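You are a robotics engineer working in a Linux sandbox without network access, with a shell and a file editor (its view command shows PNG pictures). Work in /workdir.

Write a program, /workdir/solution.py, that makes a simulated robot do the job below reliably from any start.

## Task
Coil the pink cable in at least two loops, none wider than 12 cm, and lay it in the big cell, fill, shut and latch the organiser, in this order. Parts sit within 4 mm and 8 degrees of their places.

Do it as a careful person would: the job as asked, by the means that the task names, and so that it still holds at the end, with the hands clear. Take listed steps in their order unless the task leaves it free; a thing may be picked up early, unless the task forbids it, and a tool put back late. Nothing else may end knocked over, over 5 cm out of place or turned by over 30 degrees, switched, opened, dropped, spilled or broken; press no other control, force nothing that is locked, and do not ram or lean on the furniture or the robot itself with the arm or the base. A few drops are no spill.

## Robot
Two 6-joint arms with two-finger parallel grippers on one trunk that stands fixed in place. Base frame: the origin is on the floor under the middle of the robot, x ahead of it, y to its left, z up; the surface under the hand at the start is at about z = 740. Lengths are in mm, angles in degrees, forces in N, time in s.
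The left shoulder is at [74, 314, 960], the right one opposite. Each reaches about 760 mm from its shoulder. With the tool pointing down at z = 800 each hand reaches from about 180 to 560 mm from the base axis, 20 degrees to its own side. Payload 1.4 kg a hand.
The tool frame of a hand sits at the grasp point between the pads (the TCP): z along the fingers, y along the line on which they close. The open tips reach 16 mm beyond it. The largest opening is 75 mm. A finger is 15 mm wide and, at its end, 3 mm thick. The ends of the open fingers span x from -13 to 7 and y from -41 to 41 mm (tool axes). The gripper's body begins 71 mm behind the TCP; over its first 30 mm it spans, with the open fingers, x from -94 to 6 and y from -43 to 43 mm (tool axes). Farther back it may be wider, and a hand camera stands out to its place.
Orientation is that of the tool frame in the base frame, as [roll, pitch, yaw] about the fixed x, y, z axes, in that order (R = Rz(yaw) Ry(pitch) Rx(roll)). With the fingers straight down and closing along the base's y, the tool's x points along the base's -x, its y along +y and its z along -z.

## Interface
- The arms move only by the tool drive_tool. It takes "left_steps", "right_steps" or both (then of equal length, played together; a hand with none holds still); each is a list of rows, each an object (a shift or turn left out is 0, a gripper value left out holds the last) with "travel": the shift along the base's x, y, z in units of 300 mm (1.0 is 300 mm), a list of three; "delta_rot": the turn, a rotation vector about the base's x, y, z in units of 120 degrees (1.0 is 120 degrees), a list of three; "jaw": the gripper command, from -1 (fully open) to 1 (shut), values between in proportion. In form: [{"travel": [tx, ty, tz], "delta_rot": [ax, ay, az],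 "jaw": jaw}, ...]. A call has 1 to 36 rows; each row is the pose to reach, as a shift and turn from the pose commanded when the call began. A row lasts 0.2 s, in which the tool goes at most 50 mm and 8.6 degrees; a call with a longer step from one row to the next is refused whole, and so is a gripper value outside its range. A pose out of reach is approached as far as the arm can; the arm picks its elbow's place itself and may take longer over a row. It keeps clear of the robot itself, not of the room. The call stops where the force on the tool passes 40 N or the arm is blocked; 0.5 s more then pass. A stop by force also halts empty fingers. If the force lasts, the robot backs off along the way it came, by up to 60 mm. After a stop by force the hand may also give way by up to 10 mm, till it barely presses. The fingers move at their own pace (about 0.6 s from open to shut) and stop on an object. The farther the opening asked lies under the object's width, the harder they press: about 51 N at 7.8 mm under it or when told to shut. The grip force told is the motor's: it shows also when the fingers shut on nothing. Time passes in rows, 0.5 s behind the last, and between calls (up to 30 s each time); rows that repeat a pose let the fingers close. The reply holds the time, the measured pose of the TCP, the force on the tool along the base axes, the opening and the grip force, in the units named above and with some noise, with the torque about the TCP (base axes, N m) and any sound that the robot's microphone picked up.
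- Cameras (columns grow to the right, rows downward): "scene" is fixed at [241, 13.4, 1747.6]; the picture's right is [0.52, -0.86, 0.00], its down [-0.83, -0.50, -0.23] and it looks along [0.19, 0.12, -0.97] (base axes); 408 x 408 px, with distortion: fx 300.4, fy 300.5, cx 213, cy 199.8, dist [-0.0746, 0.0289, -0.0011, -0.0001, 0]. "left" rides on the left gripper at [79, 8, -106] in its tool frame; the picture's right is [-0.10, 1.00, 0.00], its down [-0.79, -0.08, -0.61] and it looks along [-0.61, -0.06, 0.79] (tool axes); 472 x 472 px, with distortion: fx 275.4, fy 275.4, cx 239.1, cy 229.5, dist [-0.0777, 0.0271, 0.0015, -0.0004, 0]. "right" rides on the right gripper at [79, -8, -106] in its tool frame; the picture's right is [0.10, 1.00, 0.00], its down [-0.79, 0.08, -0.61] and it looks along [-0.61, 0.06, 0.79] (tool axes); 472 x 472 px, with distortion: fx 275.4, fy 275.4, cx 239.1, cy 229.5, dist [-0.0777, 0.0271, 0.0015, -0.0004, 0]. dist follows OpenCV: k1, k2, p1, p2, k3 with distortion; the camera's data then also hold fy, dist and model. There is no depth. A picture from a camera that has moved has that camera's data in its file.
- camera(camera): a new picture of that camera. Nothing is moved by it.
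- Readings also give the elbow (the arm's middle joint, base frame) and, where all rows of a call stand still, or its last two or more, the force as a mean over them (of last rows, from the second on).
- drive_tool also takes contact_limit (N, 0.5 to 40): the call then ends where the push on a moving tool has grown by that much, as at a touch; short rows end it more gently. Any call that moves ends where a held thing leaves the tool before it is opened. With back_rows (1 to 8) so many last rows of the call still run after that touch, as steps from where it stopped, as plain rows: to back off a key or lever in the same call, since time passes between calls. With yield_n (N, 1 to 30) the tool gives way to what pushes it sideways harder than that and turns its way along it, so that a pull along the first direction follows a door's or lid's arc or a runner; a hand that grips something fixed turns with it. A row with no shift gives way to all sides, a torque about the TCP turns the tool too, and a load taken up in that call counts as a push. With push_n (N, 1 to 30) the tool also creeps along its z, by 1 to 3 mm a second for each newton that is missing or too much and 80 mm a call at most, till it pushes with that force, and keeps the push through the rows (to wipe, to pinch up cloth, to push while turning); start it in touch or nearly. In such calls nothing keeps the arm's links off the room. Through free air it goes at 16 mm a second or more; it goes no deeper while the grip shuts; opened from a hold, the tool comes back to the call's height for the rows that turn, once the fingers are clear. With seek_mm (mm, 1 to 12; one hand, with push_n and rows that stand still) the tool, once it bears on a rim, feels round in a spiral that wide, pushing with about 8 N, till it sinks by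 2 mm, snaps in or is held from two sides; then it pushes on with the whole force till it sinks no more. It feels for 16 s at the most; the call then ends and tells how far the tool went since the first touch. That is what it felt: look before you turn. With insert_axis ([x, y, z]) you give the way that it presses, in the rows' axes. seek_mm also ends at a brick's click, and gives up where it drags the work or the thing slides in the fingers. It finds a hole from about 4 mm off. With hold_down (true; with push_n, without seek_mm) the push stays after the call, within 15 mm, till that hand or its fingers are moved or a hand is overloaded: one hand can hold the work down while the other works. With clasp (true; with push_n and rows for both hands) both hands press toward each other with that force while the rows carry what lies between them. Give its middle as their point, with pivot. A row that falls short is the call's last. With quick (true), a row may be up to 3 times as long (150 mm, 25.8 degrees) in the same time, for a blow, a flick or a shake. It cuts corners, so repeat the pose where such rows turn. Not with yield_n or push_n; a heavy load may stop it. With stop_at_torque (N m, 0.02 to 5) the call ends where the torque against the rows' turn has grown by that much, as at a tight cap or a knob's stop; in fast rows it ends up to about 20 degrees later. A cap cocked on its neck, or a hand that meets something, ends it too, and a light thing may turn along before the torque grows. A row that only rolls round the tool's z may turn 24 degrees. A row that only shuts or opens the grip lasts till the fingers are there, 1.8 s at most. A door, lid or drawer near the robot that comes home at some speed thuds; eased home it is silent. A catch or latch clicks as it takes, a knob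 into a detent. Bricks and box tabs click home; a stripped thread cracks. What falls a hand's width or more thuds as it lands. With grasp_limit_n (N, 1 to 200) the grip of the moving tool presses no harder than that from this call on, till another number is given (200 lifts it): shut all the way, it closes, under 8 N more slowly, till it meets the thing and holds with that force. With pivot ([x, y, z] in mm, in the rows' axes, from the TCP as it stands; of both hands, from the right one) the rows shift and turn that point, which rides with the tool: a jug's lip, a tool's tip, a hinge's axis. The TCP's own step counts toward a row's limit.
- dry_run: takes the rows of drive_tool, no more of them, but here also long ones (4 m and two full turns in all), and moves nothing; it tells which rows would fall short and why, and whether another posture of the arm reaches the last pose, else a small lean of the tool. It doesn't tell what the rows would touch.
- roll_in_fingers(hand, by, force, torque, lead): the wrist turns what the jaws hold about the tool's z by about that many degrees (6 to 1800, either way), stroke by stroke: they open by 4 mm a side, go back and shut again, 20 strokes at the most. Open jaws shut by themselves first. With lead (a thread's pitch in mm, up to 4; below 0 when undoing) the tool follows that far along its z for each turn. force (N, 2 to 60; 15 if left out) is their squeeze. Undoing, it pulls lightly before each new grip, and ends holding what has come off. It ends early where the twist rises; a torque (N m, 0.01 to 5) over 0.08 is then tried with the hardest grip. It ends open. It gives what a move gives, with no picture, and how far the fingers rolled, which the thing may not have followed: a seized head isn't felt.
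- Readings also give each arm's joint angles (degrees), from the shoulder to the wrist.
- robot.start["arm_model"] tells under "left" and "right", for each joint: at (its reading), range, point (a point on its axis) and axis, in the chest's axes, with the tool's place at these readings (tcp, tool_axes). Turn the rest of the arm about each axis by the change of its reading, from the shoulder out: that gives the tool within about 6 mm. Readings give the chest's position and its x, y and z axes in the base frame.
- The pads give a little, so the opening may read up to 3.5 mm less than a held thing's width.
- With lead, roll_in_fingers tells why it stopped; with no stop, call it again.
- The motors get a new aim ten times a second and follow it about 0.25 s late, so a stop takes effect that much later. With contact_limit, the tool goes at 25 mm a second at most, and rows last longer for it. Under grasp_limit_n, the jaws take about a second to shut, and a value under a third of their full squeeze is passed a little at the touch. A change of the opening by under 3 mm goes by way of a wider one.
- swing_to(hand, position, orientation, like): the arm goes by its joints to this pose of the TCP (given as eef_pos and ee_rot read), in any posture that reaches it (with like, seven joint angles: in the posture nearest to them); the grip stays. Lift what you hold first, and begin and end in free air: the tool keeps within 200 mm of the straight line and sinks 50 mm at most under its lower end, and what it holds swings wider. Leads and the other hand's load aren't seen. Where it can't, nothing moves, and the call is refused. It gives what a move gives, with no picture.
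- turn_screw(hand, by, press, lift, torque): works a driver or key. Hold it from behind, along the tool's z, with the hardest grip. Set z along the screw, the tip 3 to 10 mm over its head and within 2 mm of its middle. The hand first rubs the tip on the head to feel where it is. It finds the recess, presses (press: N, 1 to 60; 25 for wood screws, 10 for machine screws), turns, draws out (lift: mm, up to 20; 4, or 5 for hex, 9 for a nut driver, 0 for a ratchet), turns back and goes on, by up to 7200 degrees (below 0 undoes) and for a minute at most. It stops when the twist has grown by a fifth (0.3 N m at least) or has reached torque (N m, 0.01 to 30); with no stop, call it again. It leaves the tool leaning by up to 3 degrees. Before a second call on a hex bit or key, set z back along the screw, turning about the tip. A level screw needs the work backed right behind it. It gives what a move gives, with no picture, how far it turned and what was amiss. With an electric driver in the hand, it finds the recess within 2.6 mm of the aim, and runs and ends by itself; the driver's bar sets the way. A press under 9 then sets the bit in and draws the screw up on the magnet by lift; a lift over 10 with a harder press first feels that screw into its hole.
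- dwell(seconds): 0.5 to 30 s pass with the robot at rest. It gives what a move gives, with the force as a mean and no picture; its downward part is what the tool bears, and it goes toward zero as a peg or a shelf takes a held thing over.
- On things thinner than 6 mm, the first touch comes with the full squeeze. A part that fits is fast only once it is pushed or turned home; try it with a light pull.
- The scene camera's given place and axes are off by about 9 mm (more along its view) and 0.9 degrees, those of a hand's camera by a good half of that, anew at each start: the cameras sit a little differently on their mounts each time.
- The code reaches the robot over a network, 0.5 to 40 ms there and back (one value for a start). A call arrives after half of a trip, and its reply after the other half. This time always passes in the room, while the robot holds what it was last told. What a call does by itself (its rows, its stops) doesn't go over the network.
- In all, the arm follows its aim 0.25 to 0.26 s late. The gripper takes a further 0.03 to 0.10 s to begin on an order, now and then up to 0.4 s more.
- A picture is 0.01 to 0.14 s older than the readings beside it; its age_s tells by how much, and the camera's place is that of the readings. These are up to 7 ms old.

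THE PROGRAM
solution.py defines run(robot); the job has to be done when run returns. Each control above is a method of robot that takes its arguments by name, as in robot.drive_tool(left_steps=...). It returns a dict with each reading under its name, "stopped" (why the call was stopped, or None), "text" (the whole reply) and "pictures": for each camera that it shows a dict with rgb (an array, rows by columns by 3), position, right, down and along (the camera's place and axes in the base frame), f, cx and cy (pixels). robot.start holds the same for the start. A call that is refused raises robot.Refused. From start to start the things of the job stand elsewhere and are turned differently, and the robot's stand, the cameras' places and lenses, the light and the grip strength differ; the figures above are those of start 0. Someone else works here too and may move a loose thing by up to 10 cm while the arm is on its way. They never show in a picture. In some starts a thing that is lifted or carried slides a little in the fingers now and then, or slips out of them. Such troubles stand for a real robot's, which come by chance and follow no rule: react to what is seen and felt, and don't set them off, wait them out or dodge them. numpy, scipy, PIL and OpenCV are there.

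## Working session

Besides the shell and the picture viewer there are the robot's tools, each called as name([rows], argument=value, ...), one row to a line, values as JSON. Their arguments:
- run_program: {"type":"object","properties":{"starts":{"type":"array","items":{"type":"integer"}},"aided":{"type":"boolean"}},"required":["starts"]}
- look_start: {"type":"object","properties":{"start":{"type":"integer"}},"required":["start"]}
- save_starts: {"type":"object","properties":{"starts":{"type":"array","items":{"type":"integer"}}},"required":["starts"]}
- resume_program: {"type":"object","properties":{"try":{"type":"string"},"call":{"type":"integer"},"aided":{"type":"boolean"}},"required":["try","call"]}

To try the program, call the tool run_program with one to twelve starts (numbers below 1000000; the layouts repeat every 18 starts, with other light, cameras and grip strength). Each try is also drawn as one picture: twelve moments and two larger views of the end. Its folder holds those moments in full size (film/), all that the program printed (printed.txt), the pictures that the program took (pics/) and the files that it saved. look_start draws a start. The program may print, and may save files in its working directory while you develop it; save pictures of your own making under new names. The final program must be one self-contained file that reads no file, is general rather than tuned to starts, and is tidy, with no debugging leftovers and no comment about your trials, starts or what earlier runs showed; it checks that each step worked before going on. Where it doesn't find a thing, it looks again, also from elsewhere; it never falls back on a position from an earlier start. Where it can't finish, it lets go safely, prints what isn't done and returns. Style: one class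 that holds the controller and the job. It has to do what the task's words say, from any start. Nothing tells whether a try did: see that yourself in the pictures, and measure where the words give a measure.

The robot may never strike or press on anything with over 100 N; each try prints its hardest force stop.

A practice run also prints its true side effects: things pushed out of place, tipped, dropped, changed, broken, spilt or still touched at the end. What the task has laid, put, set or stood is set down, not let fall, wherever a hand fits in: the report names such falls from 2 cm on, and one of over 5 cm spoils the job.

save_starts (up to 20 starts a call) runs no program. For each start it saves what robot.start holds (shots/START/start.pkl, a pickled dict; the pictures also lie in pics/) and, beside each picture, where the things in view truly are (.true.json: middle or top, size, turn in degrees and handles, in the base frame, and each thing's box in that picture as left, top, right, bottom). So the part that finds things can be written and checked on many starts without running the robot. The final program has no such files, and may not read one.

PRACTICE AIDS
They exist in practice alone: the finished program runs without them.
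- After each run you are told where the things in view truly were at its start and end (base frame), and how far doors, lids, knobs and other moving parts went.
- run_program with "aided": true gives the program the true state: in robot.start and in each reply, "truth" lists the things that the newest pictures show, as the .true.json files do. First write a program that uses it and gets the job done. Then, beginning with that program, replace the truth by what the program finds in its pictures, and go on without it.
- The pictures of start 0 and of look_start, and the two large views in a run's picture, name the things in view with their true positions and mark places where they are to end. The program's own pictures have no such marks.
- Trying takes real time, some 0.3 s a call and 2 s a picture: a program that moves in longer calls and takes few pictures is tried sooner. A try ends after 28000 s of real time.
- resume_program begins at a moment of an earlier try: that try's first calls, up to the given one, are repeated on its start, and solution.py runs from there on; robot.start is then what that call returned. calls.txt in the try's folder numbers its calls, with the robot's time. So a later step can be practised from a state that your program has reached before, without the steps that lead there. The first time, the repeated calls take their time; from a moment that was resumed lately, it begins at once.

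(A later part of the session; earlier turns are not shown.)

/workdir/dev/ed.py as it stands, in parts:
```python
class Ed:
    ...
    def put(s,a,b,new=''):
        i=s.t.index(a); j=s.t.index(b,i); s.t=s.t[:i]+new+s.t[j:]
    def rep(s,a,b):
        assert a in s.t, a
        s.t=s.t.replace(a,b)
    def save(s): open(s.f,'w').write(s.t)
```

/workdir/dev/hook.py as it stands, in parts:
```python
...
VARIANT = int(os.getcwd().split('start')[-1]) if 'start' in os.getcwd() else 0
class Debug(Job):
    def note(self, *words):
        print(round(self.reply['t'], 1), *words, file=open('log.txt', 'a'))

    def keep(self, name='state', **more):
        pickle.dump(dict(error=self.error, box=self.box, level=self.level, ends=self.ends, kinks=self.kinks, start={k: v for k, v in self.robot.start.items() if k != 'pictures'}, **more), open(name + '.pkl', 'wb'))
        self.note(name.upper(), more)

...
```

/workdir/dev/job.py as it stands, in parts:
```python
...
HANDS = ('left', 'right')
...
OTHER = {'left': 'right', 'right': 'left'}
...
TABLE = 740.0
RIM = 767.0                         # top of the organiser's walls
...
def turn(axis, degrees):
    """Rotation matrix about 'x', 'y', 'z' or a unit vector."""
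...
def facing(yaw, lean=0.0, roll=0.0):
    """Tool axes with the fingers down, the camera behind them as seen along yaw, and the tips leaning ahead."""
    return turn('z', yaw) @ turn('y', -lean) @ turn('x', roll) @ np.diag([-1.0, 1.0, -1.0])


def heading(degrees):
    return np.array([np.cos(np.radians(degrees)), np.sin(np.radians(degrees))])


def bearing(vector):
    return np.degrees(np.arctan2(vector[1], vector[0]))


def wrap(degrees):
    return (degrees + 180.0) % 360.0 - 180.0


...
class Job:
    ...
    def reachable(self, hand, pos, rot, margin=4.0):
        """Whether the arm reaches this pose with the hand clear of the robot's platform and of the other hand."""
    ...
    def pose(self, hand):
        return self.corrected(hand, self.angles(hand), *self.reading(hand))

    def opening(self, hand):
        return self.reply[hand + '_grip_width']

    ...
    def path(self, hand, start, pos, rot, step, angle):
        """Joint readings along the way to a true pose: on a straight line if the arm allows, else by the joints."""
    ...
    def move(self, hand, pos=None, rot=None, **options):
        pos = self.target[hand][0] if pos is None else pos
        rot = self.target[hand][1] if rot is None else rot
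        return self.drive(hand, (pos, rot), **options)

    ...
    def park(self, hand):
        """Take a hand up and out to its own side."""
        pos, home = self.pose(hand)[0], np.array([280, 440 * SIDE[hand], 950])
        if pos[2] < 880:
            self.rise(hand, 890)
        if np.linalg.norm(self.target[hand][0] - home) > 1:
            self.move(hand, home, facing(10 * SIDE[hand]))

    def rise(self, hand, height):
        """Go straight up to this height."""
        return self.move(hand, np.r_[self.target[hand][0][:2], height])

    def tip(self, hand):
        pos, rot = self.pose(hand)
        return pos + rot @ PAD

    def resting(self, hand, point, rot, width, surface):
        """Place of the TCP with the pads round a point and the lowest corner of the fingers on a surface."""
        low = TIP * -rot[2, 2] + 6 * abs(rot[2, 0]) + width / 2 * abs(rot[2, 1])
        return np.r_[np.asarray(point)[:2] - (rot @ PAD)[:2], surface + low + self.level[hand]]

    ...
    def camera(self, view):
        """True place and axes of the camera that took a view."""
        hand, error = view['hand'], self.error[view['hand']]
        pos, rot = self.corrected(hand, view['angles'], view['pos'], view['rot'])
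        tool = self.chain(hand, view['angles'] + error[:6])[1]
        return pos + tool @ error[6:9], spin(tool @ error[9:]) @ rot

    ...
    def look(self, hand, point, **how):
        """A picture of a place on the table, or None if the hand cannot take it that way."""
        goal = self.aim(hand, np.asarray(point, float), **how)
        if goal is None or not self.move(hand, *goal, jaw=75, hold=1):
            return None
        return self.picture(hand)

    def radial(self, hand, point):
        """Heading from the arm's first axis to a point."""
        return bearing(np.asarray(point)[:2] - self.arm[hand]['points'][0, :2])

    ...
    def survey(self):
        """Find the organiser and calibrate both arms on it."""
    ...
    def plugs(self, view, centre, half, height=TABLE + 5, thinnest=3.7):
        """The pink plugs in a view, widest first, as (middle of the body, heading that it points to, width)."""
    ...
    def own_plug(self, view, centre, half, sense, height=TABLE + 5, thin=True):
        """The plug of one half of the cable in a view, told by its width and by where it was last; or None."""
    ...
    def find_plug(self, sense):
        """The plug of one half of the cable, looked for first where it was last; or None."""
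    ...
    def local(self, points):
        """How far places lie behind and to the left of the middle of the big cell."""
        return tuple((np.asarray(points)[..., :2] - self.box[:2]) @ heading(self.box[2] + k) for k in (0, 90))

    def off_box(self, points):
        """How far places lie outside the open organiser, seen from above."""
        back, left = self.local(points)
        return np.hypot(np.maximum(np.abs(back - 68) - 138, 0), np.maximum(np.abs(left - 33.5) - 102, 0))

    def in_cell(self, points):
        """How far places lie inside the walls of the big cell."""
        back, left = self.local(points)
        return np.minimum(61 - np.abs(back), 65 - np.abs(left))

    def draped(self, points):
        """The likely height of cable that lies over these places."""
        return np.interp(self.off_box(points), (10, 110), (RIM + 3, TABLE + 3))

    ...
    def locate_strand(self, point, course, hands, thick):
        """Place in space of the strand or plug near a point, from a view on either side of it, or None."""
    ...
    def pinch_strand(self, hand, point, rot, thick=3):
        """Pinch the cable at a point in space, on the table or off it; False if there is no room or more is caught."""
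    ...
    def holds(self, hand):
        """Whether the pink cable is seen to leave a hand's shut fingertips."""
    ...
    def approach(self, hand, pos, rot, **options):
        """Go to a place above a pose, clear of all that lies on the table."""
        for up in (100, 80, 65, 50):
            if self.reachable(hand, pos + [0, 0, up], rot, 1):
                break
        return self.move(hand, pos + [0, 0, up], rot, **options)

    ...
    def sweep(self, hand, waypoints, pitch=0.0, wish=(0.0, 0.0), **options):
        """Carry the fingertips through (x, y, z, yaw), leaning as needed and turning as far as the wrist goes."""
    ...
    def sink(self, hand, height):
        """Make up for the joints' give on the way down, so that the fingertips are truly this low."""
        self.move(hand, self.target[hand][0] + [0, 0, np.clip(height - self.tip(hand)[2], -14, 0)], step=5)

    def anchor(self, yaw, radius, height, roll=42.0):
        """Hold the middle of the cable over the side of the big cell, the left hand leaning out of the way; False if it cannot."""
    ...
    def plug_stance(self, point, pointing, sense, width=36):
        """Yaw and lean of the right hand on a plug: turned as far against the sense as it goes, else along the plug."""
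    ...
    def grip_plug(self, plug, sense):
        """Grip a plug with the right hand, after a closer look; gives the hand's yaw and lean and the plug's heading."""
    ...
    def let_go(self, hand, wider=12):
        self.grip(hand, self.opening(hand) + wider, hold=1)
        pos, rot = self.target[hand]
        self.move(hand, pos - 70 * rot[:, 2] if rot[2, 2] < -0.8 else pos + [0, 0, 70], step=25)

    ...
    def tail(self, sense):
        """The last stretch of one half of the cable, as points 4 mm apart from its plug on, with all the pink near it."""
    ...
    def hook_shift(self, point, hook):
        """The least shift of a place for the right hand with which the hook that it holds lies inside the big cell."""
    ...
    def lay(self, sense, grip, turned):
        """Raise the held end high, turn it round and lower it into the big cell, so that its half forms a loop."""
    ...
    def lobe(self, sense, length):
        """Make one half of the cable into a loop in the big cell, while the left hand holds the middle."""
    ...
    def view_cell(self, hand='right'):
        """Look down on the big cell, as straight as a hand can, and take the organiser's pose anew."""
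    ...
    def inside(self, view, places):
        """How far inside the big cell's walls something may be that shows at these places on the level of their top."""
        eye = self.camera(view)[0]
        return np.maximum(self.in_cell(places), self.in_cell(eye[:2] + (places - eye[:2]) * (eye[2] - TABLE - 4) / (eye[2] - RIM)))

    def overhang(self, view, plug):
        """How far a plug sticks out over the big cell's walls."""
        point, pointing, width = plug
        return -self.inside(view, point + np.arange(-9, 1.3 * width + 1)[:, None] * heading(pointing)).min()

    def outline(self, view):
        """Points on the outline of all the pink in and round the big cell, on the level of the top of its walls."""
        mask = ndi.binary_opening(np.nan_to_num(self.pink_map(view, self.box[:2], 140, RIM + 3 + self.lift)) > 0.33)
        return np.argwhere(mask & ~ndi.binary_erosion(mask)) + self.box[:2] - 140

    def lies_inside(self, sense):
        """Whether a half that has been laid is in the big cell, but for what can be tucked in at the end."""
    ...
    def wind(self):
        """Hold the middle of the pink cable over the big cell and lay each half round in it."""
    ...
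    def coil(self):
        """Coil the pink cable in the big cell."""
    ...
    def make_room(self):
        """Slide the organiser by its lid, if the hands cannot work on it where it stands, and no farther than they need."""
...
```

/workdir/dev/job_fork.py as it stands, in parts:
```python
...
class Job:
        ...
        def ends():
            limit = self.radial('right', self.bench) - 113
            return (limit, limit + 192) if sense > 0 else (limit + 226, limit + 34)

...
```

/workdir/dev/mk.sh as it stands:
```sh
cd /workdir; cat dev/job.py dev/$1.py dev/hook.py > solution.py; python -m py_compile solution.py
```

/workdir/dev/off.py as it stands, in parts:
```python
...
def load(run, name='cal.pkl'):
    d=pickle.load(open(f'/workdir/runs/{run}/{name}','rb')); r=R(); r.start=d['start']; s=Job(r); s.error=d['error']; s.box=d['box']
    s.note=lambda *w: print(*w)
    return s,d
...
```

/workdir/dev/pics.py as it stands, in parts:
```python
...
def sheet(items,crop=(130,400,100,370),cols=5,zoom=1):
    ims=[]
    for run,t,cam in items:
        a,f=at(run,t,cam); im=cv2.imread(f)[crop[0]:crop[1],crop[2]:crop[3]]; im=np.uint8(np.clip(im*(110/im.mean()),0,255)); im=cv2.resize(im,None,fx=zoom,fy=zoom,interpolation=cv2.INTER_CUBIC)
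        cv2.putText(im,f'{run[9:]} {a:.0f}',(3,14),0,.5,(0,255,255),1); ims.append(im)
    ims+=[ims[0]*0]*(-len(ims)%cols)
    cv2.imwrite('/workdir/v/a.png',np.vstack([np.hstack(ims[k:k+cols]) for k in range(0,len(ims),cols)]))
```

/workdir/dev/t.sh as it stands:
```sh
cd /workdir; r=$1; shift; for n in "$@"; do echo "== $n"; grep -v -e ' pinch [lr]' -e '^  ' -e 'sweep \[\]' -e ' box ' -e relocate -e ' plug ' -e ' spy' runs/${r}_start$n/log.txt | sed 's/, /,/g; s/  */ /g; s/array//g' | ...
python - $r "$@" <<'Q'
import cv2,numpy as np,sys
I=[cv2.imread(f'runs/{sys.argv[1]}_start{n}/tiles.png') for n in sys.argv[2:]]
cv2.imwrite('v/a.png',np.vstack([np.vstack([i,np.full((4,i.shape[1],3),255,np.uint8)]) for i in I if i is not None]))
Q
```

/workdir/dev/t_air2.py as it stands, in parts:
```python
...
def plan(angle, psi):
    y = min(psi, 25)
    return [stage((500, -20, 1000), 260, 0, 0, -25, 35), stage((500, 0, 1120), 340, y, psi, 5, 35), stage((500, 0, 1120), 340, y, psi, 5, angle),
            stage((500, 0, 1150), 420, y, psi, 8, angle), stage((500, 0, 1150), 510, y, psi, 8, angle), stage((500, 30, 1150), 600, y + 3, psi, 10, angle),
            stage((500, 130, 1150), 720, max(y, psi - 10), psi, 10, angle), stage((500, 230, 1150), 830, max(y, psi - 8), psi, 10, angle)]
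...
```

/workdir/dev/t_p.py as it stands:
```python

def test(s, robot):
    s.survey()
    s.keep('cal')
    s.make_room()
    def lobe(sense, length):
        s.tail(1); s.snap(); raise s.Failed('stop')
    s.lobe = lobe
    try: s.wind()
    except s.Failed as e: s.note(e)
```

View /workdir/v/a.png

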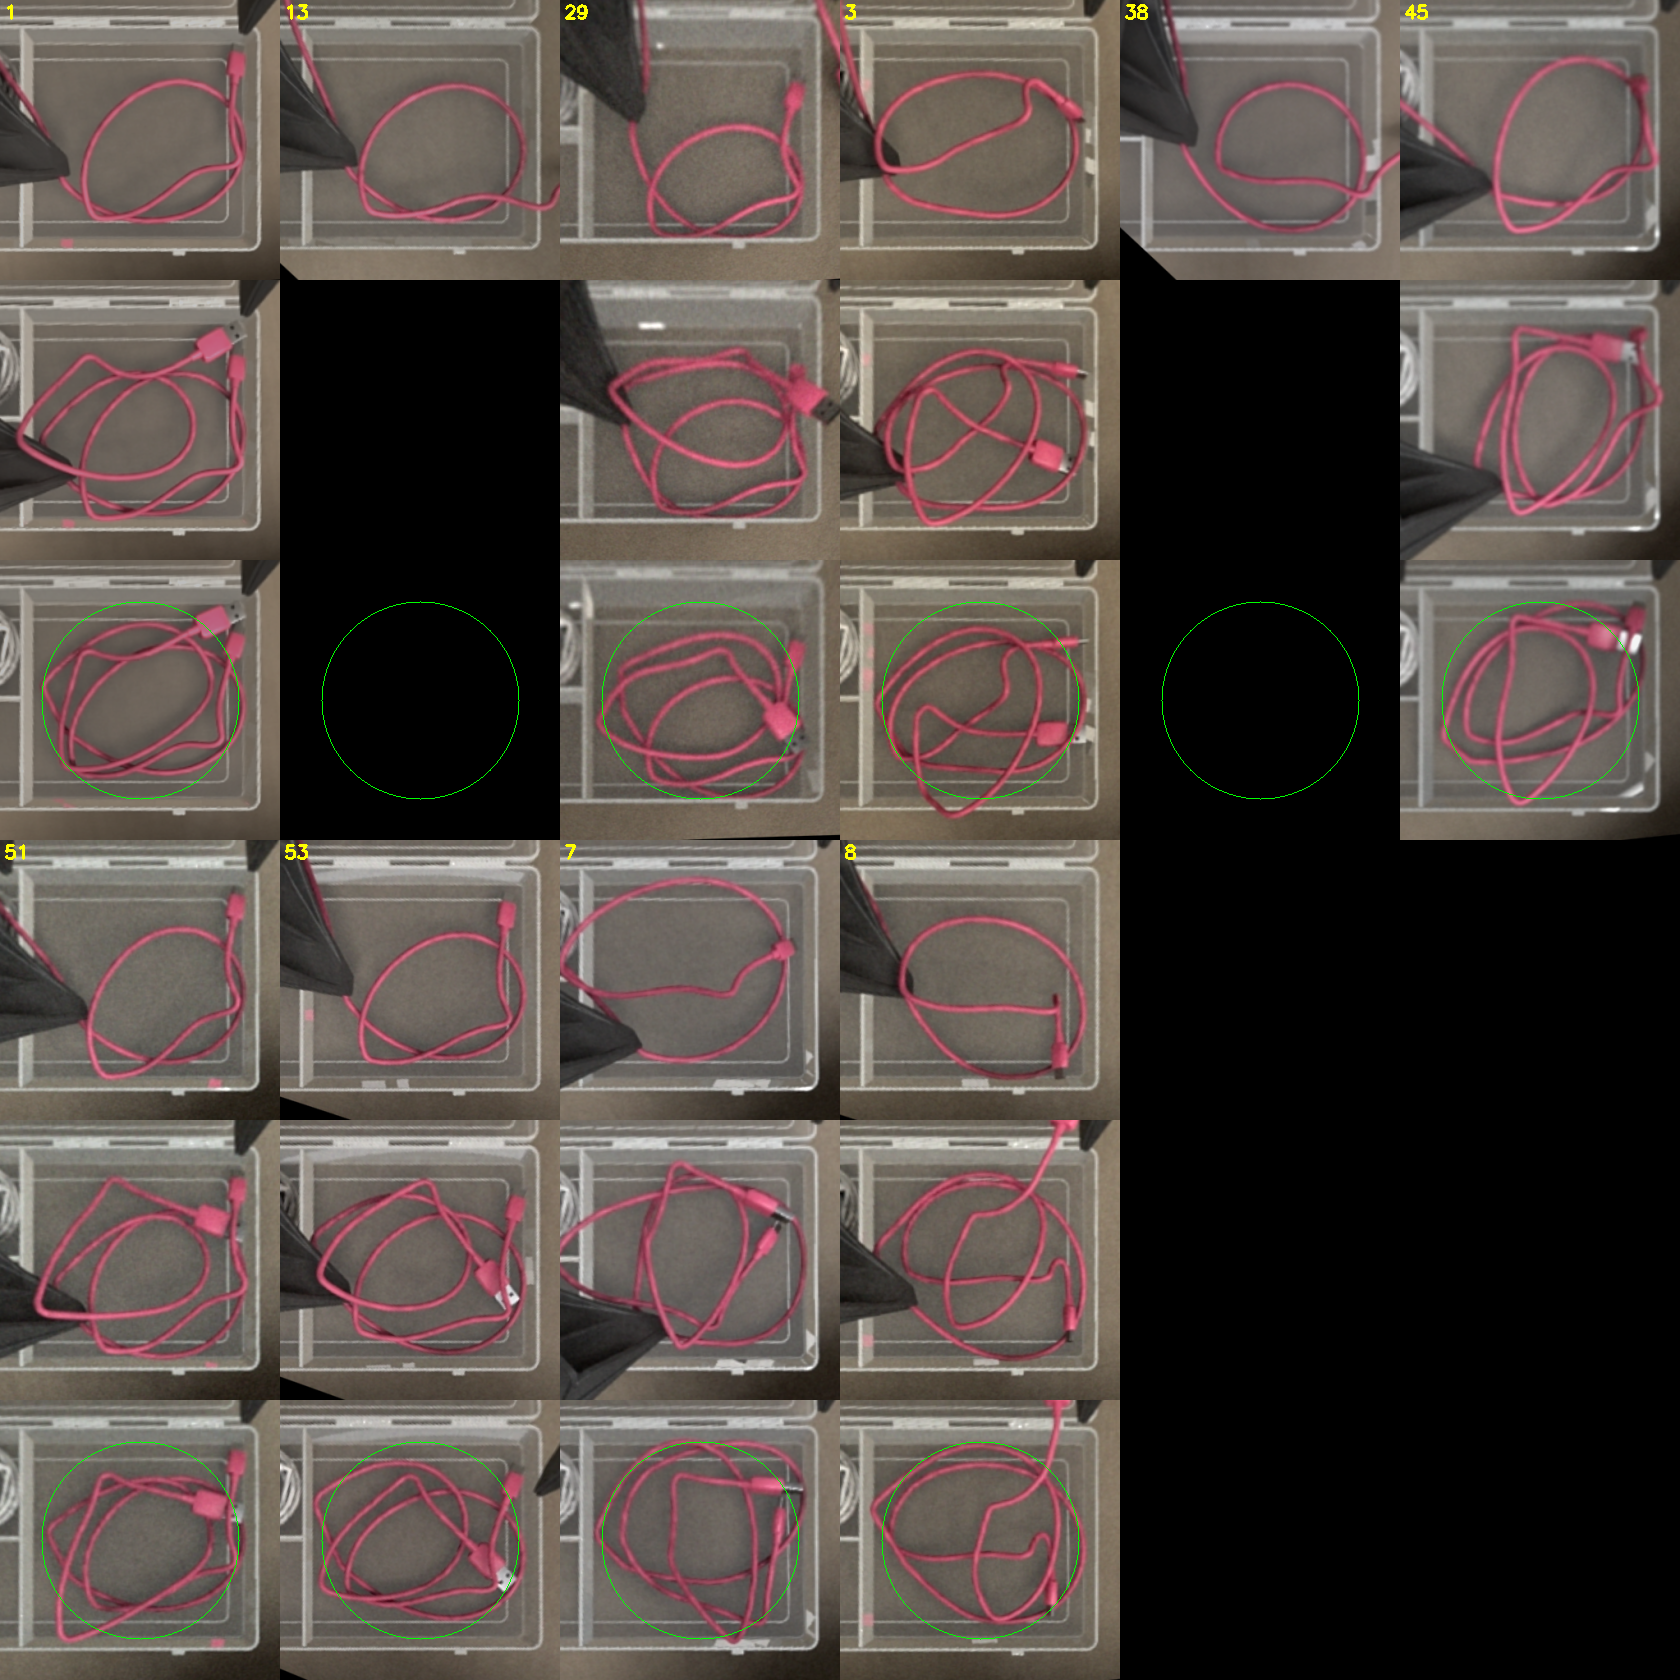

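```bash
cd /workdir; N=32 W=130 sh dev/t.sh 069 3; cat v7/log1.txt; cat dev/pics.py; ls runs/069_start3/pics | tail -5
```

```text
== 3
410.2 stroke -1 turned 235 can 449
412.6 holds right 12.0 80 0.7 57.7
414.3 hook [30. -2.] [ 53. -105.] [12. 40.] 5
414.3 sweep [(-54,32,-40)] (121,8,-24) (-55,0,-40)
422.6 no anchor 24 45 20
427.9 own -1 [-28. -30.] 14.6 2.0 2.3
427.9 laid -10.0 0
444.9 spill right [-12.5 -10.8 -6.4] [-16. -15.]
449.9 strand right [221.3 53.5] 73 0.38 [220.3 53.6 775.5]
449.9 tuck [220.3 53.6 775.5] 73 7 (73.29903123247954,-12,73.29903123247954)
457.4 swing 2.2 0
465.7 spill right [-6.2 -5. -0.9] [-45. -9.]
470.3 strand right [255.1 42.7] 70 0.39 [274.5 32.4 755.5]
470.3 tuck [274.5 32.4 755.5] 70 7 None
473.5 spill right [-7.2 -5.9 -1.9] [-15. -13.]
478.3 strand right [254.3 42.5] 68 0.47 [274.6 34.1 755.5]
478.3 tuck [274.6 34.1 755.5] 68 7 None
481.5 spill right [-7.2 -5.9 -1.9] [-15. -13.]
486.3 strand right [254.3 42.4] 68 0.45 [275.6 37. 753. ]
486.3 tuck [275.6 37. 753. ] 68 7 None
489.5 spill right [-7.1 -5.9 -1.9] [-16. -14.]
494.3 strand right [253.9 42.7] 68 0.54 [274.8 35.8 755.5]
494.3 tuck [274.8 35.8 755.5] 68 7 None
497.6 spill right [-7.2 -5.9 -1.9] [-16. -15.]
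502.4 strand right [253.9 42.6] 68 0.52 [274.8 35.7 755.5]
502.4 tuck [274.8 35.7 755.5] 68 7 None
505.6 spill right [-6.9 -5.9 -1.9] [-16. -14.]
510.4 strand right [254.1 42. ] 72 0.47 [274.5 33.8 755.5]
510.4 tuck [274.5 33.8 755.5] 72 7 None
510.4 Traceback (most recent call last):
<run_path>.Job.Failed: the pink cable does not lie coiled in the big cell

import glob,json,cv2,numpy as np,sys
def at(run,t,cam='left'):
    T=[float(l.split()[1]) for l in open(f'/workdir/runs/{run}/calls.txt') if l.split()[-1]=='camera']
    fs=[f for f in sorted(glob.glob(f'/workdir/runs/{run}/pics/*.png')) if not f.split('/')[-1].startswith('000')]
    return min([(abs(a-t),a,f) for a,f in zip(T,fs) if cam in f.split('/')[-1]])[1:]
def sheet(items,crop=(130,400,100,370),cols=5,zoom=1):
    ims=[]
    for run,t,cam in items:
        a,f=at(run,t,cam); im=cv2.imread(f)[crop[0]:crop[1],crop[2]:crop[3]]; im=np.uint8(np.clip(im*(110/im.mean()),0,255)); im=cv2.resize(im,None,fx=zoom,fy=zoom,interpolation=cv2.INTER_CUBIC)
        cv2.putText(im,f'{run[9:]} {a:.0f}',(3,14),0,.5,(0,255,255),1); ims.append(im)
    ims+=[ims[0]*0]*(-len(ims)%cols)
    cv2.imwrite('/workdir/v/a.png',np.vstack([np.hstack(ims[k:k+cols]) for k in range(0,len(ims),cols)]))
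403_right.png
405_right.json
405_right.png
408_right.json
408_right.png
```

```bash
cd /workdir; grep -e ' box ' -e room runs/069_start3/log.txt | cut -c1-60; python - <<'Q'
import sys; sys.path.insert(0,'dev')
from pics import *
sheet([('069_start3',t,'right') for t in (444.9,448,449.9,465.7,468.5,470.3,473.5,476.5)],crop=(20,400,50,430),cols=4,zoom=1.2)
Q
```

```text
39.6 box [242.9  21.7 -23.7] [(33, 465), (30, 298), (30, 421
63.6 room 40 10
83.5 room 0 0
```

View /workdir/v/a.png

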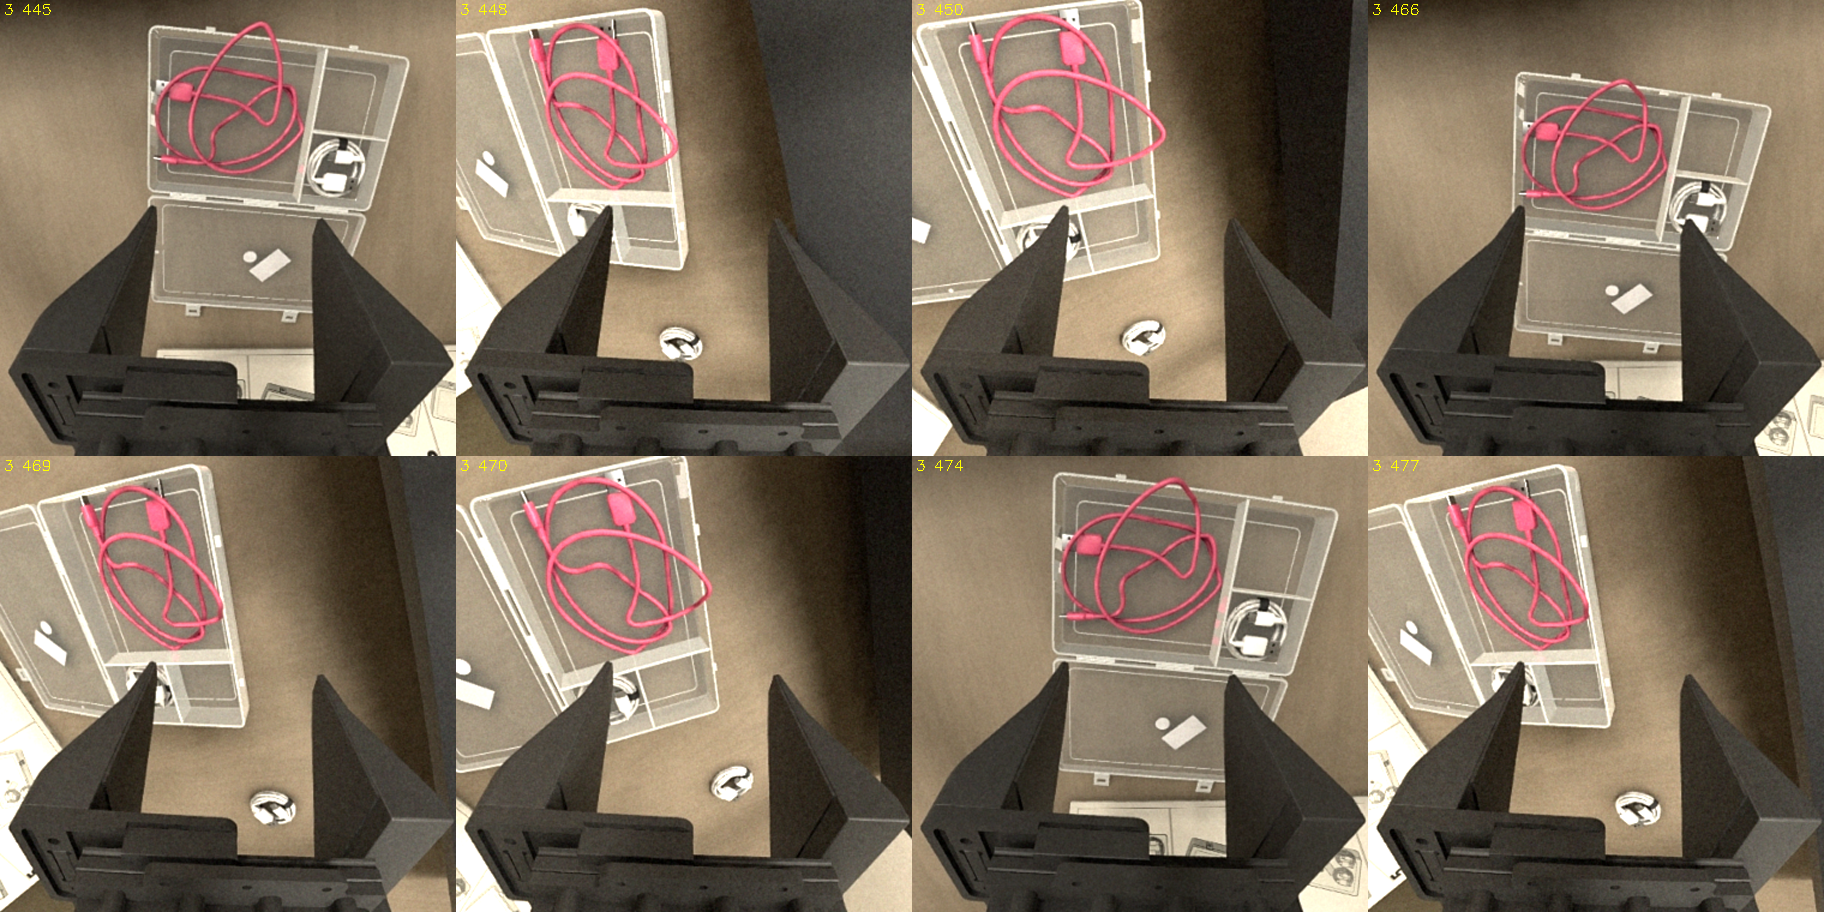

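```bash
cd /workdir; sleep 100; cat v7/log1.txt; ls -la v7
```

```text
WARNING: Nan, Inf or huge value in QACC at DOF 0. The simulation is unstable. Time = 3.0080.

WARNING: Nan, Inf or huge value in QACC at DOF 33. The simulation is unstable. Time = 2.9640.

WARNING: Nan, Inf or huge value in QACC at DOF 42. The simulation is unstable. Time = 3.6240.

Bh median 5.2 5.3 7.0 4.4 6.9 3.3 7.0 2.8
total 1420
drwxr-xr-x  2 agent agent   4096 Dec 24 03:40 .
drwxr-xr-x 11 agent agent   4096 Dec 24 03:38 ..
-rw-r--r--  1 agent agent 343635 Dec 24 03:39 Ac.png
-rw-r--r--  1 agent agent 357218 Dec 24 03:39 Bc.png
-rw-r--r--  1 agent agent    380 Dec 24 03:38 Bg.pkl
-rw-r--r--  1 agent agent 354812 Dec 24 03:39 Bg.png
-rw-r--r--  1 agent agent    380 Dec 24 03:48 Bh.pkl
-rw-r--r--  1 agent agent 352371 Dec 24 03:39 Bh.png
-rw-r--r--  1 agent agent    380 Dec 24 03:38 Bk.pkl
-rw-r--r--  1 agent agent    380 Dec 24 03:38 Bp.pkl
-rw-r--r--  1 agent agent    380 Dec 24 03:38 Bu.pkl
-rw-r--r--  1 agent agent    380 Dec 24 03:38 Bz.pkl
-rw-r--r--  1 agent agent    326 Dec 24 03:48 log1.txt
```

```bash
cd /workdir
cat v7/log1.txt | grep -v -e WARN -e '^$'; ls v6; python - <<'Q'
import pickle,glob,numpy as np
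for f in sorted(glob.glob('v6/*.pkl')+glob.glob('v7/*.pkl')):
    x=pickle.load(open(f,'rb')); print(f,np.round(x[:5]).astype(int).tolist(),np.round(x[5:]).reshape(-1,4).astype(int).tolist())
Q
```

```text
Bh median 5.2 5.3 7.0 4.4 6.9 3.3 7.0 2.8
Bh cost 5.22 in 33/40 low 33 | r [56. 61. 70.] w [101. 110. 123.] turn [1.44 1.61 1.71] pen 0.0 lim 0.0
    [4, 53, 32, 30, 18] [[21, -61, 222, 309], [78, -25, 168, 458], [39, -33, 97, 459], [-53, -57, 106, 509], [-2, -40, 30, 457], [-11, 6, 10, 506]]
Ac.png
Bc.png
Bg.pkl
Bg.png
Bh.pkl
Bh.png
Bk.pkl
Bk.png
Bp.pkl
Bp.png
Bu.pkl
Bu.png
Bz.pkl
Bz.png
log1.txt
v6/Bg.pkl [-8, 51, 24, 37, 19] [[-42, -56, 204, 279], [90, -47, 156, 359], [58, -11, 69, 450], [-39, 1, 89, 499], [-34, 10, 46, 494], [-24, -5, 13, 477]]
v6/Bh.pkl [0, 52, 33, 36, 18] [[-3, -51, 238, 313], [87, -31, 157, 425], [37, -30, 106, 463], [-38, -34, 112, 467], [-26, -6, 31, 494], [-9, 1, 12, 501]]
v6/Bk.pkl [10, 50, 30, 40, 17] [[10, -42, 215, 324], [88, -3, 187, 387], [28, -16, 110, 461], [-35, 11, 81, 520], [-18, -48, 65, 506], [-35, -19, 11, 482]]
v6/Bp.pkl [6, 55, 27, 43, 23] [[9, -45, 220, 286], [78, -10, 170, 425], [69, -10, 70, 460], [-49, -25, 89, 445], [-27, -1, 42, 473], [-18, -25, 12, 519]]
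v6/Bu.pkl [12, 51, 30, 32, 17] [[-22, -26, 212, 332], [83, -43, 159, 441], [37, -2, 82, 463], [-31, -5, 136, 492], [-24, 0, 23, 459], [-23, -10, 10, 509]]
v6/Bz.pkl [3, 54, 32, 40, 18] [[-2, -42, 235, 316], [82, -33, 165, 444], [35, -8, 71, 424], [-33, -5, 110, 502], [-11, -35, 36, 504], [-20, -23, 10, 526]]
v7/Ah.pkl [29, 54, 33, 38, 15] [[0, -44, 222, 295], [19, -43, 161, 371], [15, -54, 91, 391], [-37, 15, 84, 418], [-42, 6, 55, 445], [-36, 5, 10, 437]]
v7/Bg.pkl [-8, 51, 24, 37, 19] [[-42, -56, 204, 279], [90, -47, 156, 359], [58, -11, 69, 450], [-39, 1, 89, 499], [-34, 10, 46, 494], [-24, -5, 13, 477]]
v7/Bh.pkl [4, 53, 32, 30, 18] [[21, -61, 222, 309], [78, -25, 168, 458], [39, -33, 97, 459], [-53, -57, 106, 509], [-2, -40, 30, 457], [-11, 6, 10, 506]]
v7/Bk.pkl [10, 50, 30, 40, 17] [[10, -42, 215, 324], [88, -3, 187, 387], [28, -16, 110, 461], [-35, 11, 81, 520], [-18, -48, 65, 506], [-35, -19, 11, 482]]
v7/Bp.pkl [6, 55, 27, 43, 23] [[9, -45, 220, 286], [78, -10, 170, 425], [69, -10, 70, 460], [-49, -25, 89, 445], [-27, -1, 42, 473], [-18, -25, 12, 519]]
v7/Bu.pkl [12, 51, 30, 32, 17] [[-22, -26, 212, 332], [83, -43, 159, 441], [37, -2, 82, 463], [-31, -5, 136, 492], [-24, 0, 23, 459], [-23, -10, 10, 509]]
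v7/Bz.pkl [3, 54, 32, 40, 18] [[-2, -42, 235, 316], [82, -33, 165, 444], [35, -8, 71, 424], [-33, -5, 110, 502], [-11, -35, 36, 504], [-20, -23, 10, 526]]
```

View /workdir/v7/Bh.png

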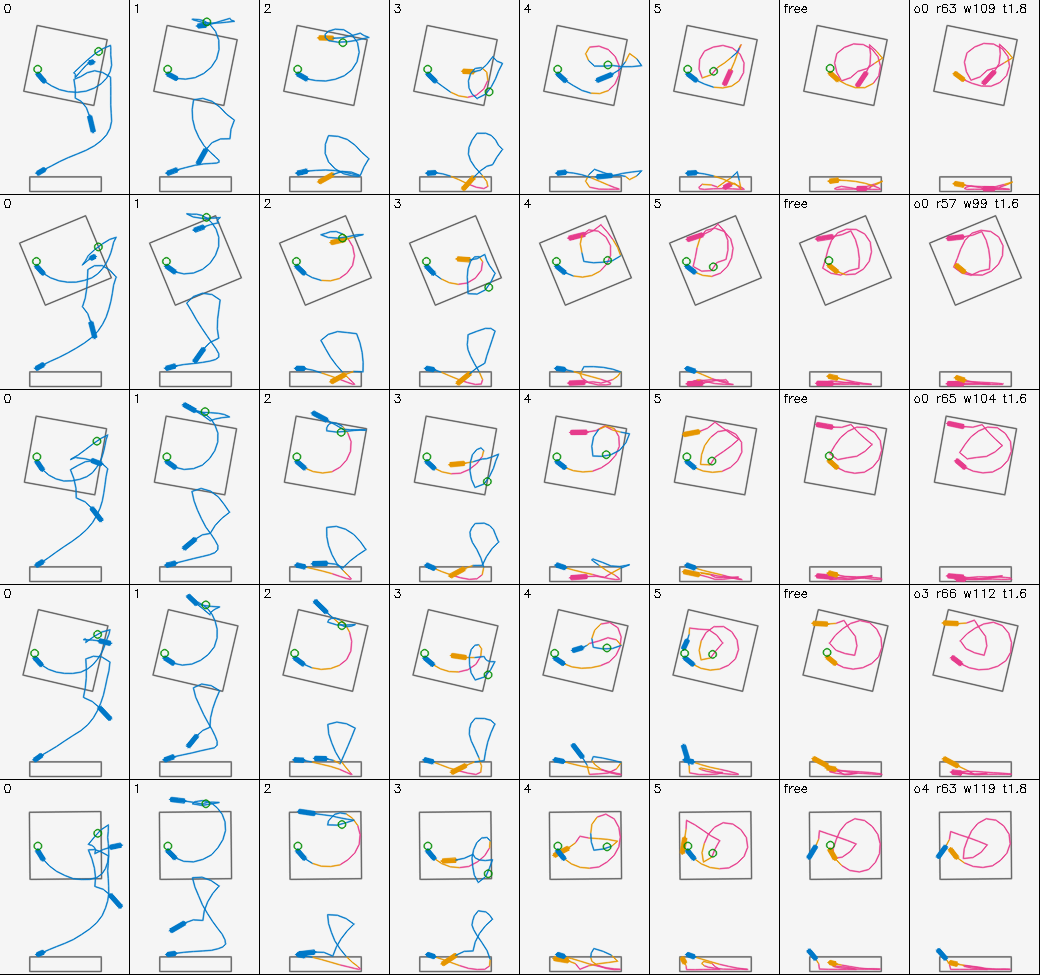

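```bash
cd /workdir; cp dev/job.py dev/job_070.py; cat dev/ed.py; cat > v/e5.py <<'Q'
import sys; sys.path.insert(0,'dev')
from ed import Ed
e=Ed()
e.put("HOLD = 80.0 ", "\n\ndef turn(", '''HOLD = 72.0                         # how far behind the plug the cable is held to be laid
TURN_ROUND = True
LOBES = {1: dict(kinks=((40, 138), (105, 112)), drop=-77, aside=-15, anchor=(55, 25, 45), pull=-85,
                 yaw=10, hold=((50, 30), (38, 17)),
                 path=[(10, -42, 215, 324), (88, -3, 187, 387), (28, -16, 110, 461), (-35, 0, 85, 515), (-18, -40, 55, 506), (-30, -19, 11, 490)]),
         -1: dict(kinks=((40, 138), (105, 122)), drop=-85, aside=32, anchor=(8, 35, 45), pull=-70,
                  yaw=24, hold=((54, 30), (42, 18)),
                  path=[(-16, -70, 228, 263), (45, -58, 179, 346), (33, -33, 94, 390), (-25, 5, 105, 446), (-35, 10, 38, 448), (-42, 10, 10, 443)])}
''')
e.rep("def tail(self, sense):","def tail(self, sense, length):")
e.rep("centre = plug[0] - 35 * heading(plug[1])","centre = plug[0] - 35 * heading(plug[1]) + 15 * len(self.kinks[sense]) * heading(plug[1] + 90 * sense)")
e.rep("pointing + 180, 170, [0]","pointing + 180, length, [0]")
e.rep("found = self.tail(sense)","found = self.tail(sense, max(along + 45, 130))")
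e.rep("if kink == plan['kinks'][-1]:","if kink == plan['kinks'][-1] and TURN_ROUND:")
e.put("    def hook_shift(","    def lobe(",'''    def lay(self, sense, grip, turned):
        """Raise the held end high, turn it round and lower it into the big cell, so that its half forms a loop."""
        (_, yaw, lean, _), plan = grip, LOBES[sense]
        way = np.array([(x * sense, y, TABLE + z, yaw + sense * max(0, total - turned)) for x, y, z, total in plan['path']])
        way[:, :2] = self.box[:2] + way[:, :2] @ turn('z', -plan['yaw'])[:2, :2]
        self.sweep('right', [(*self.tip('right')[:2], TABLE + 50, yaw), way[0]], lean, (0, -15))
        if not self.holds('right'):
            self.let_go('right')
            return False
        self.anchor(plan['yaw'], *plan['hold'][0])
        self.sweep('right', way, lean, (0, -15))
        self.anchor(plan['yaw'], *plan['hold'][1])
        self.sink('right', TABLE + 10)
        self.ends[sense] = self.box[:2]
        self.let_go('right')
        return True

''')
e.rep("turned + room < plan['total'] - 45","turned + room < plan['path'][-1][3] - 40")
e.put("    def lies_inside(","    def wind(",'''    def lies_inside(self, sense):
        """Put the plug of a half that has been laid into the big cell; False if it lies too far out for that."""
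        for attempt in range(3):
            view = self.view_cell()
            self.save(view, ('cellB' if sense > 0 else 'cellA') + '_' * attempt)
            plug = self.own_plug(view, self.box[:2], 140, sense, RIM + 3 + self.lift)
            self.note('laid', plug and round(self.overhang(view, plug), 1), np.sum(self.inside(view, self.outline(view)) < -5))
            if plug is None and (sense > 0 or self.inside(view, self.outline(view)).min() < -12):
                plug = self.find_plug(sense, 4)
                plug = plug if plug and self.in_cell(plug[0]) < -10 else None
            if plug is None or self.in_cell(plug[0]) > -10 and self.overhang(view, plug) < -0.5:
                return True
            if self.in_cell(plug[0]) < -110 or attempt == 2:
                return self.in_cell(plug[0]) > -15
            self.tuck(*plug)

    def spill(self, view):
        """Place, heading and thickness of a piece of the pink cable that lies on or over the big cell's walls, or None."""
        for plug in self.plugs(view, self.box[:2], 140, RIM + 3 + self.lift):
            if self.overhang(view, plug) > -0.5:
                return plug
        cells = self.outline(view)
        depth = self.inside(view, cells)
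        self.note('spill', view['hand'], np.sort(depth)[[0, 8, 30]], np.round(self.local(self.camera(view)[0])))
        if np.sum(depth < 0) < 9:
            return None
        far = cells[depth.argmin()]
        if depth.min() < -15:
            view = self.look(view['hand'], far, yaw=0.6 * self.radial(view['hand'], far), lean=10, height=950)
            for plug in self.plugs(view, far, 140, self.draped(far)) if view else ():
                if self.in_cell(plug[0]) < -8:
                    return plug
        near = cells[np.linalg.norm(cells - far, axis=1) < 18]
        axis = np.linalg.svd(near - near.mean(0), full_matrices=False)[2][0]
        return near.mean(0), bearing(axis * np.sign(axis @ (near.mean(0) - self.box[:2]))), 0

    def tuck(self, point, pointing, thick):
        """Put a piece that sticks out back into the big cell, a plug with a turn along its loop; False if it is not gripped."""
        sense = 1 if thick < 13.5 else -1
        if thick:
            grip = self.grip_plug((point, pointing, thick), sense)
        else:
            point = self.locate_strand(point, pointing, ['right'], 3)
            grip = point is not None and self.plug_stance(point, pointing, sense, 27)
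            grip = grip and self.pinch_strand('right', point, facing(*grip[:2]), 8) and grip
        self.note('tuck', point, round(pointing), round(thick), grip, self.opening('right'))
        if not grip:
            return False
        (yaw, lean, pointing), tip = grip, self.tip('right')
        side, radius = bearing(tip[:2] - self.box[:2]), np.linalg.norm(tip[:2] - self.box[:2])
        advance = np.clip(1.35 * (radius - 50), 15, 120) * bool(thick)
        swing = sense * np.clip(100 + wrap(sense * (side - pointing) + advance), 0, 200) * bool(thick)
        between, spot = (self.box[:2] + r * heading(side + sense * share * advance) for r, share in ((15 + radius / 2, 0.5), (30, 1)))
        self.note('swing', round(radius), round(advance), round(swing))
        self.sweep('right', [(*tip[:2], max(tip[2], RIM) + 12, yaw), (*between, RIM + 22, yaw + 0.6 * swing),
                             (*spot, RIM + 14, yaw + 1.1 * swing), (*spot, TABLE + 12, yaw + swing)], lean, step=20)
        self.sink('right', TABLE + 11)
        self.ends[sense] = spot
        self.let_go('right', 16)
        return True

    def wipe(self, point):
        """Push a piece that lies on a wall into the big cell with the shut fingers, and press it down there."""
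        back, left = self.local(point)
        side = 90 * np.sign(left) if abs(left) - 65 > abs(back) - 61 else 180 * (back < 0)
        out, along = heading(self.box[2] + side), heading(self.box[2] + side + 90)
        wall, aside = 67 if side % 180 else 63, np.clip((point - self.box[:2]) @ along, -46, 46)
        start, low = max((point - self.box[:2]) @ out - wall, 0) + 16, RIM + {0: 3, 90: 0}.get(side, -4)
        stops = ((start, 1, RIM + 30, 0), (start, 1, low, 0), (4, 1, low, 0), (3, 1, RIM + 2, 0), (-12, 0.85, RIM + 2, 10),
                 (-14, 0.8, RIM - 12, 28), (-34, 0.8, RIM + 16, 32))
        for hand, pitch, flip in product(HANDS[::-1], (0, -12, 12, -24, 24), (-90, 90)):
            poses = []
            for beyond, share, height, lean in stops:
                rot = turn(np.r_[along, 0], -lean) @ facing(self.box[2] + side + flip * np.sign(aside or 1), pitch)
                poses.append((self.resting(hand, self.box[:2] + (wall + beyond) * out + share * aside * along, rot, 4, height), rot))
            if all(self.reachable(hand, *pose) for pose in poses):
                break
        else:
            self.note('no wipe', side)
            return False
        self.park(OTHER[hand])
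        self.approach(hand, *poses[0], jaw=0)
        misses = []
        for pos, rot in poses:
            self.move(hand, self.target[hand][0] + pos - self.pose(hand)[0], rot, step=8, angle=5)
            self.move(hand, self.target[hand][0] + np.clip(pos - self.pose(hand)[0], -8, 8), step=8)
            misses.append(np.round([(self.pose(hand)[0] - pos)[:2] @ out, self.pose(hand)[0][2] - pos[2]]))
        self.note('wipe', hand, side, round(aside), round(start), pitch, flip, *misses)
        self.rise(hand, 860)
        return True

''')
e.rep('''                    self.park('left')
                    self.tuck(*spill)
                    break''','''                    self.park('left')
                    pinch = spill[2] and attempt % 3 < 2 or self.in_cell(spill[0]) < -22
                    if not (pinch and self.tuck(*spill)) and not self.wipe(spill[0]) and not pinch:
                        self.tuck(*spill)
                    break''')
e.rep("self.save(view, 'cell' if hand == 'right' else 'cellL')","self.save(view, 'cell' if hand == 'right' else 'cellL')\n                self.save(view, 'cell%d' % attempt)")
e.rep("def find_plug(self, sense):","def find_plug(self, sense, looks=9):")
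e.rep("        for k, place in enumerate(places):\n            view = self.look('right', place, yaw=0.6 * self.radial('right', place) + 35","        for k, place in enumerate(places[:looks]):\n            view = self.look('right', place, yaw=0.6 * self.radial('right', place) + 35")
e.rep("self.plugs(view, point, 110) if view","self.plugs(view, point, 110, self.draped(point) + 2 if self.off_box(point) < 12 else TABLE + 5) if view")
e.save()
Q
python v/e5.py; cat v7/log1.txt | grep -v -e WARN -e '^$'
```

```text
class Ed:
    def __init__(s,f='/workdir/dev/job.py'): s.f=f; s.t=open(f).read()
    def put(s,a,b,new=''):
        i=s.t.index(a); j=s.t.index(b,i); s.t=s.t[:i]+new+s.t[j:]
    def rep(s,a,b):
        assert a in s.t, a
        s.t=s.t.replace(a,b)
    def save(s): open(s.f,'w').write(s.t)
Bh median 5.2 5.3 7.0 4.4 6.9 3.3 7.0 2.8
Bh cost 5.22 in 33/40 low 33 | r [56. 61. 70.] w [101. 110. 123.] turn [1.44 1.61 1.71] pen 0.0 lim 0.0
    [4, 53, 32, 30, 18] [[21, -61, 222, 309], [78, -25, 168, 458], [39, -33, 97, 459], [-53, -57, 106, 509], [-2, -40, 30, 457], [-11, 6, 10, 506]]
```

```bash
cd /workdir; python - <<'Q'
import sys; sys.path.insert(0,'dev')
from ed import Ed
e=Ed()
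e.rep("def tuck(self, point, pointing, thick):","def tuck(self, point, pointing, thick, sense=0):")
e.rep("sense = 1 if thick < 13.5 else -1","sense = sense or (1 if thick < 13.5 else -1)")
e.rep("self.tuck(*plug)","self.tuck(*plug, sense)")
e.save()
import pickle,numpy as np
def par(n):
    x=np.round(pickle.load(open(f'v7/{n}.pkl','rb'))).astype(int).tolist()
    return f"yaw={x[0]}, hold=({x[1:3]},{x[3:5]}), path={[x[k:k+4] for k in range(5,29,4)]}"
open('dev/t_v.py','w').write(f'''

def test(s, robot):
    global HOLD, TURN_ROUND
    v = VARIANT // 18 % 3
    if v:
        for sg in (1, -1): LOBES[sg]['kinks'] += ((170, LOBES[sg]['kinks'][1][1]),)
    if v == 1:
        TURN_ROUND = False; LOBES[1].update({par('Bg')}); LOBES[1]['yaw'] = 0
    if v == 2:
        HOLD = 137; LOBES[1].update({par('Bh')}); LOBES[-1].update({par('Ah')})
    s.limit = 540
    s.survey()
    s.keep('cal')
    s.make_room()
    s.coil()
    s.keep('coiled')
''')
Q
cat >> dev/hook.py <<'Q'
_picture = Debug.picture
def _capped(s, hand):
    if s.reply['t'] > getattr(s, 'limit', 900): raise TimeoutError('time cap')
    return _picture(s, hand)
Debug.picture = _capped
Q
sh dev/mk.sh t_v; cat v7/log1.txt | grep -v -e WARN -e '^$'; cat dev/t_v.py; cat > v7/q.sh <<'Q'
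cd /workdir; export OMP_NUM_THREADS=1 OPENBLAS_NUM_THREADS=1
while ! grep -q 'Ah cost' v7/log1.txt; do sleep 3; done; sleep 2; pkill -f 'm7.py 22'
S=0.7 nice python dev/m7.py 16 Bk,Ak,Ag,Bg > v7/log2.txt 2>&1
Q
nohup sh v7/q.sh >/dev/null 2>&1 &
```

```text
Bh median 5.2 5.3 7.0 4.4 6.9 3.3 7.0 2.8
Bh cost 5.22 in 33/40 low 33 | r [56. 61. 70.] w [101. 110. 123.] turn [1.44 1.61 1.71] pen 0.0 lim 0.0
    [4, 53, 32, 30, 18] [[21, -61, 222, 309], [78, -25, 168, 458], [39, -33, 97, 459], [-53, -57, 106, 509], [-2, -40, 30, 457], [-11, 6, 10, 506]]


def test(s, robot):
    global HOLD, TURN_ROUND
    v = VARIANT // 18 % 3
    if v:
        for sg in (1, -1): LOBES[sg]['kinks'] += ((170, LOBES[sg]['kinks'][1][1]),)
    if v == 1:
        TURN_ROUND = False; LOBES[1].update(yaw=-8, hold=([51, 24],[37, 19]), path=[[-42, -56, 204, 279], [90, -47, 156, 359], [58, -11, 69, 450], [-39, 1, 89, 499], [-34, 10, 46, 494], [-24, -5, 13, 477]]); LOBES[1]['yaw'] = 0
    if v == 2:
        HOLD = 137; LOBES[1].update(yaw=4, hold=([53, 32],[30, 18]), path=[[21, -61, 222, 309], [78, -25, 168, 458], [39, -33, 97, 459], [-53, -57, 106, 509], [-2, -40, 30, 457], [-11, 6, 10, 506]]); LOBES[-1].update(yaw=31, hold=([56, 36],[35, 14]), path=[[15, -31, 232, 302], [15, -42, 156, 390], [20, -59, 87, 396], [-44, 30, 86, 432], [-54, 20, 75, 428], [-34, 4, 9, 428]])
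    s.limit = 540
    s.survey()
    s.keep('cal')
    s.make_room()
    s.coil()
    s.keep('coiled')
```

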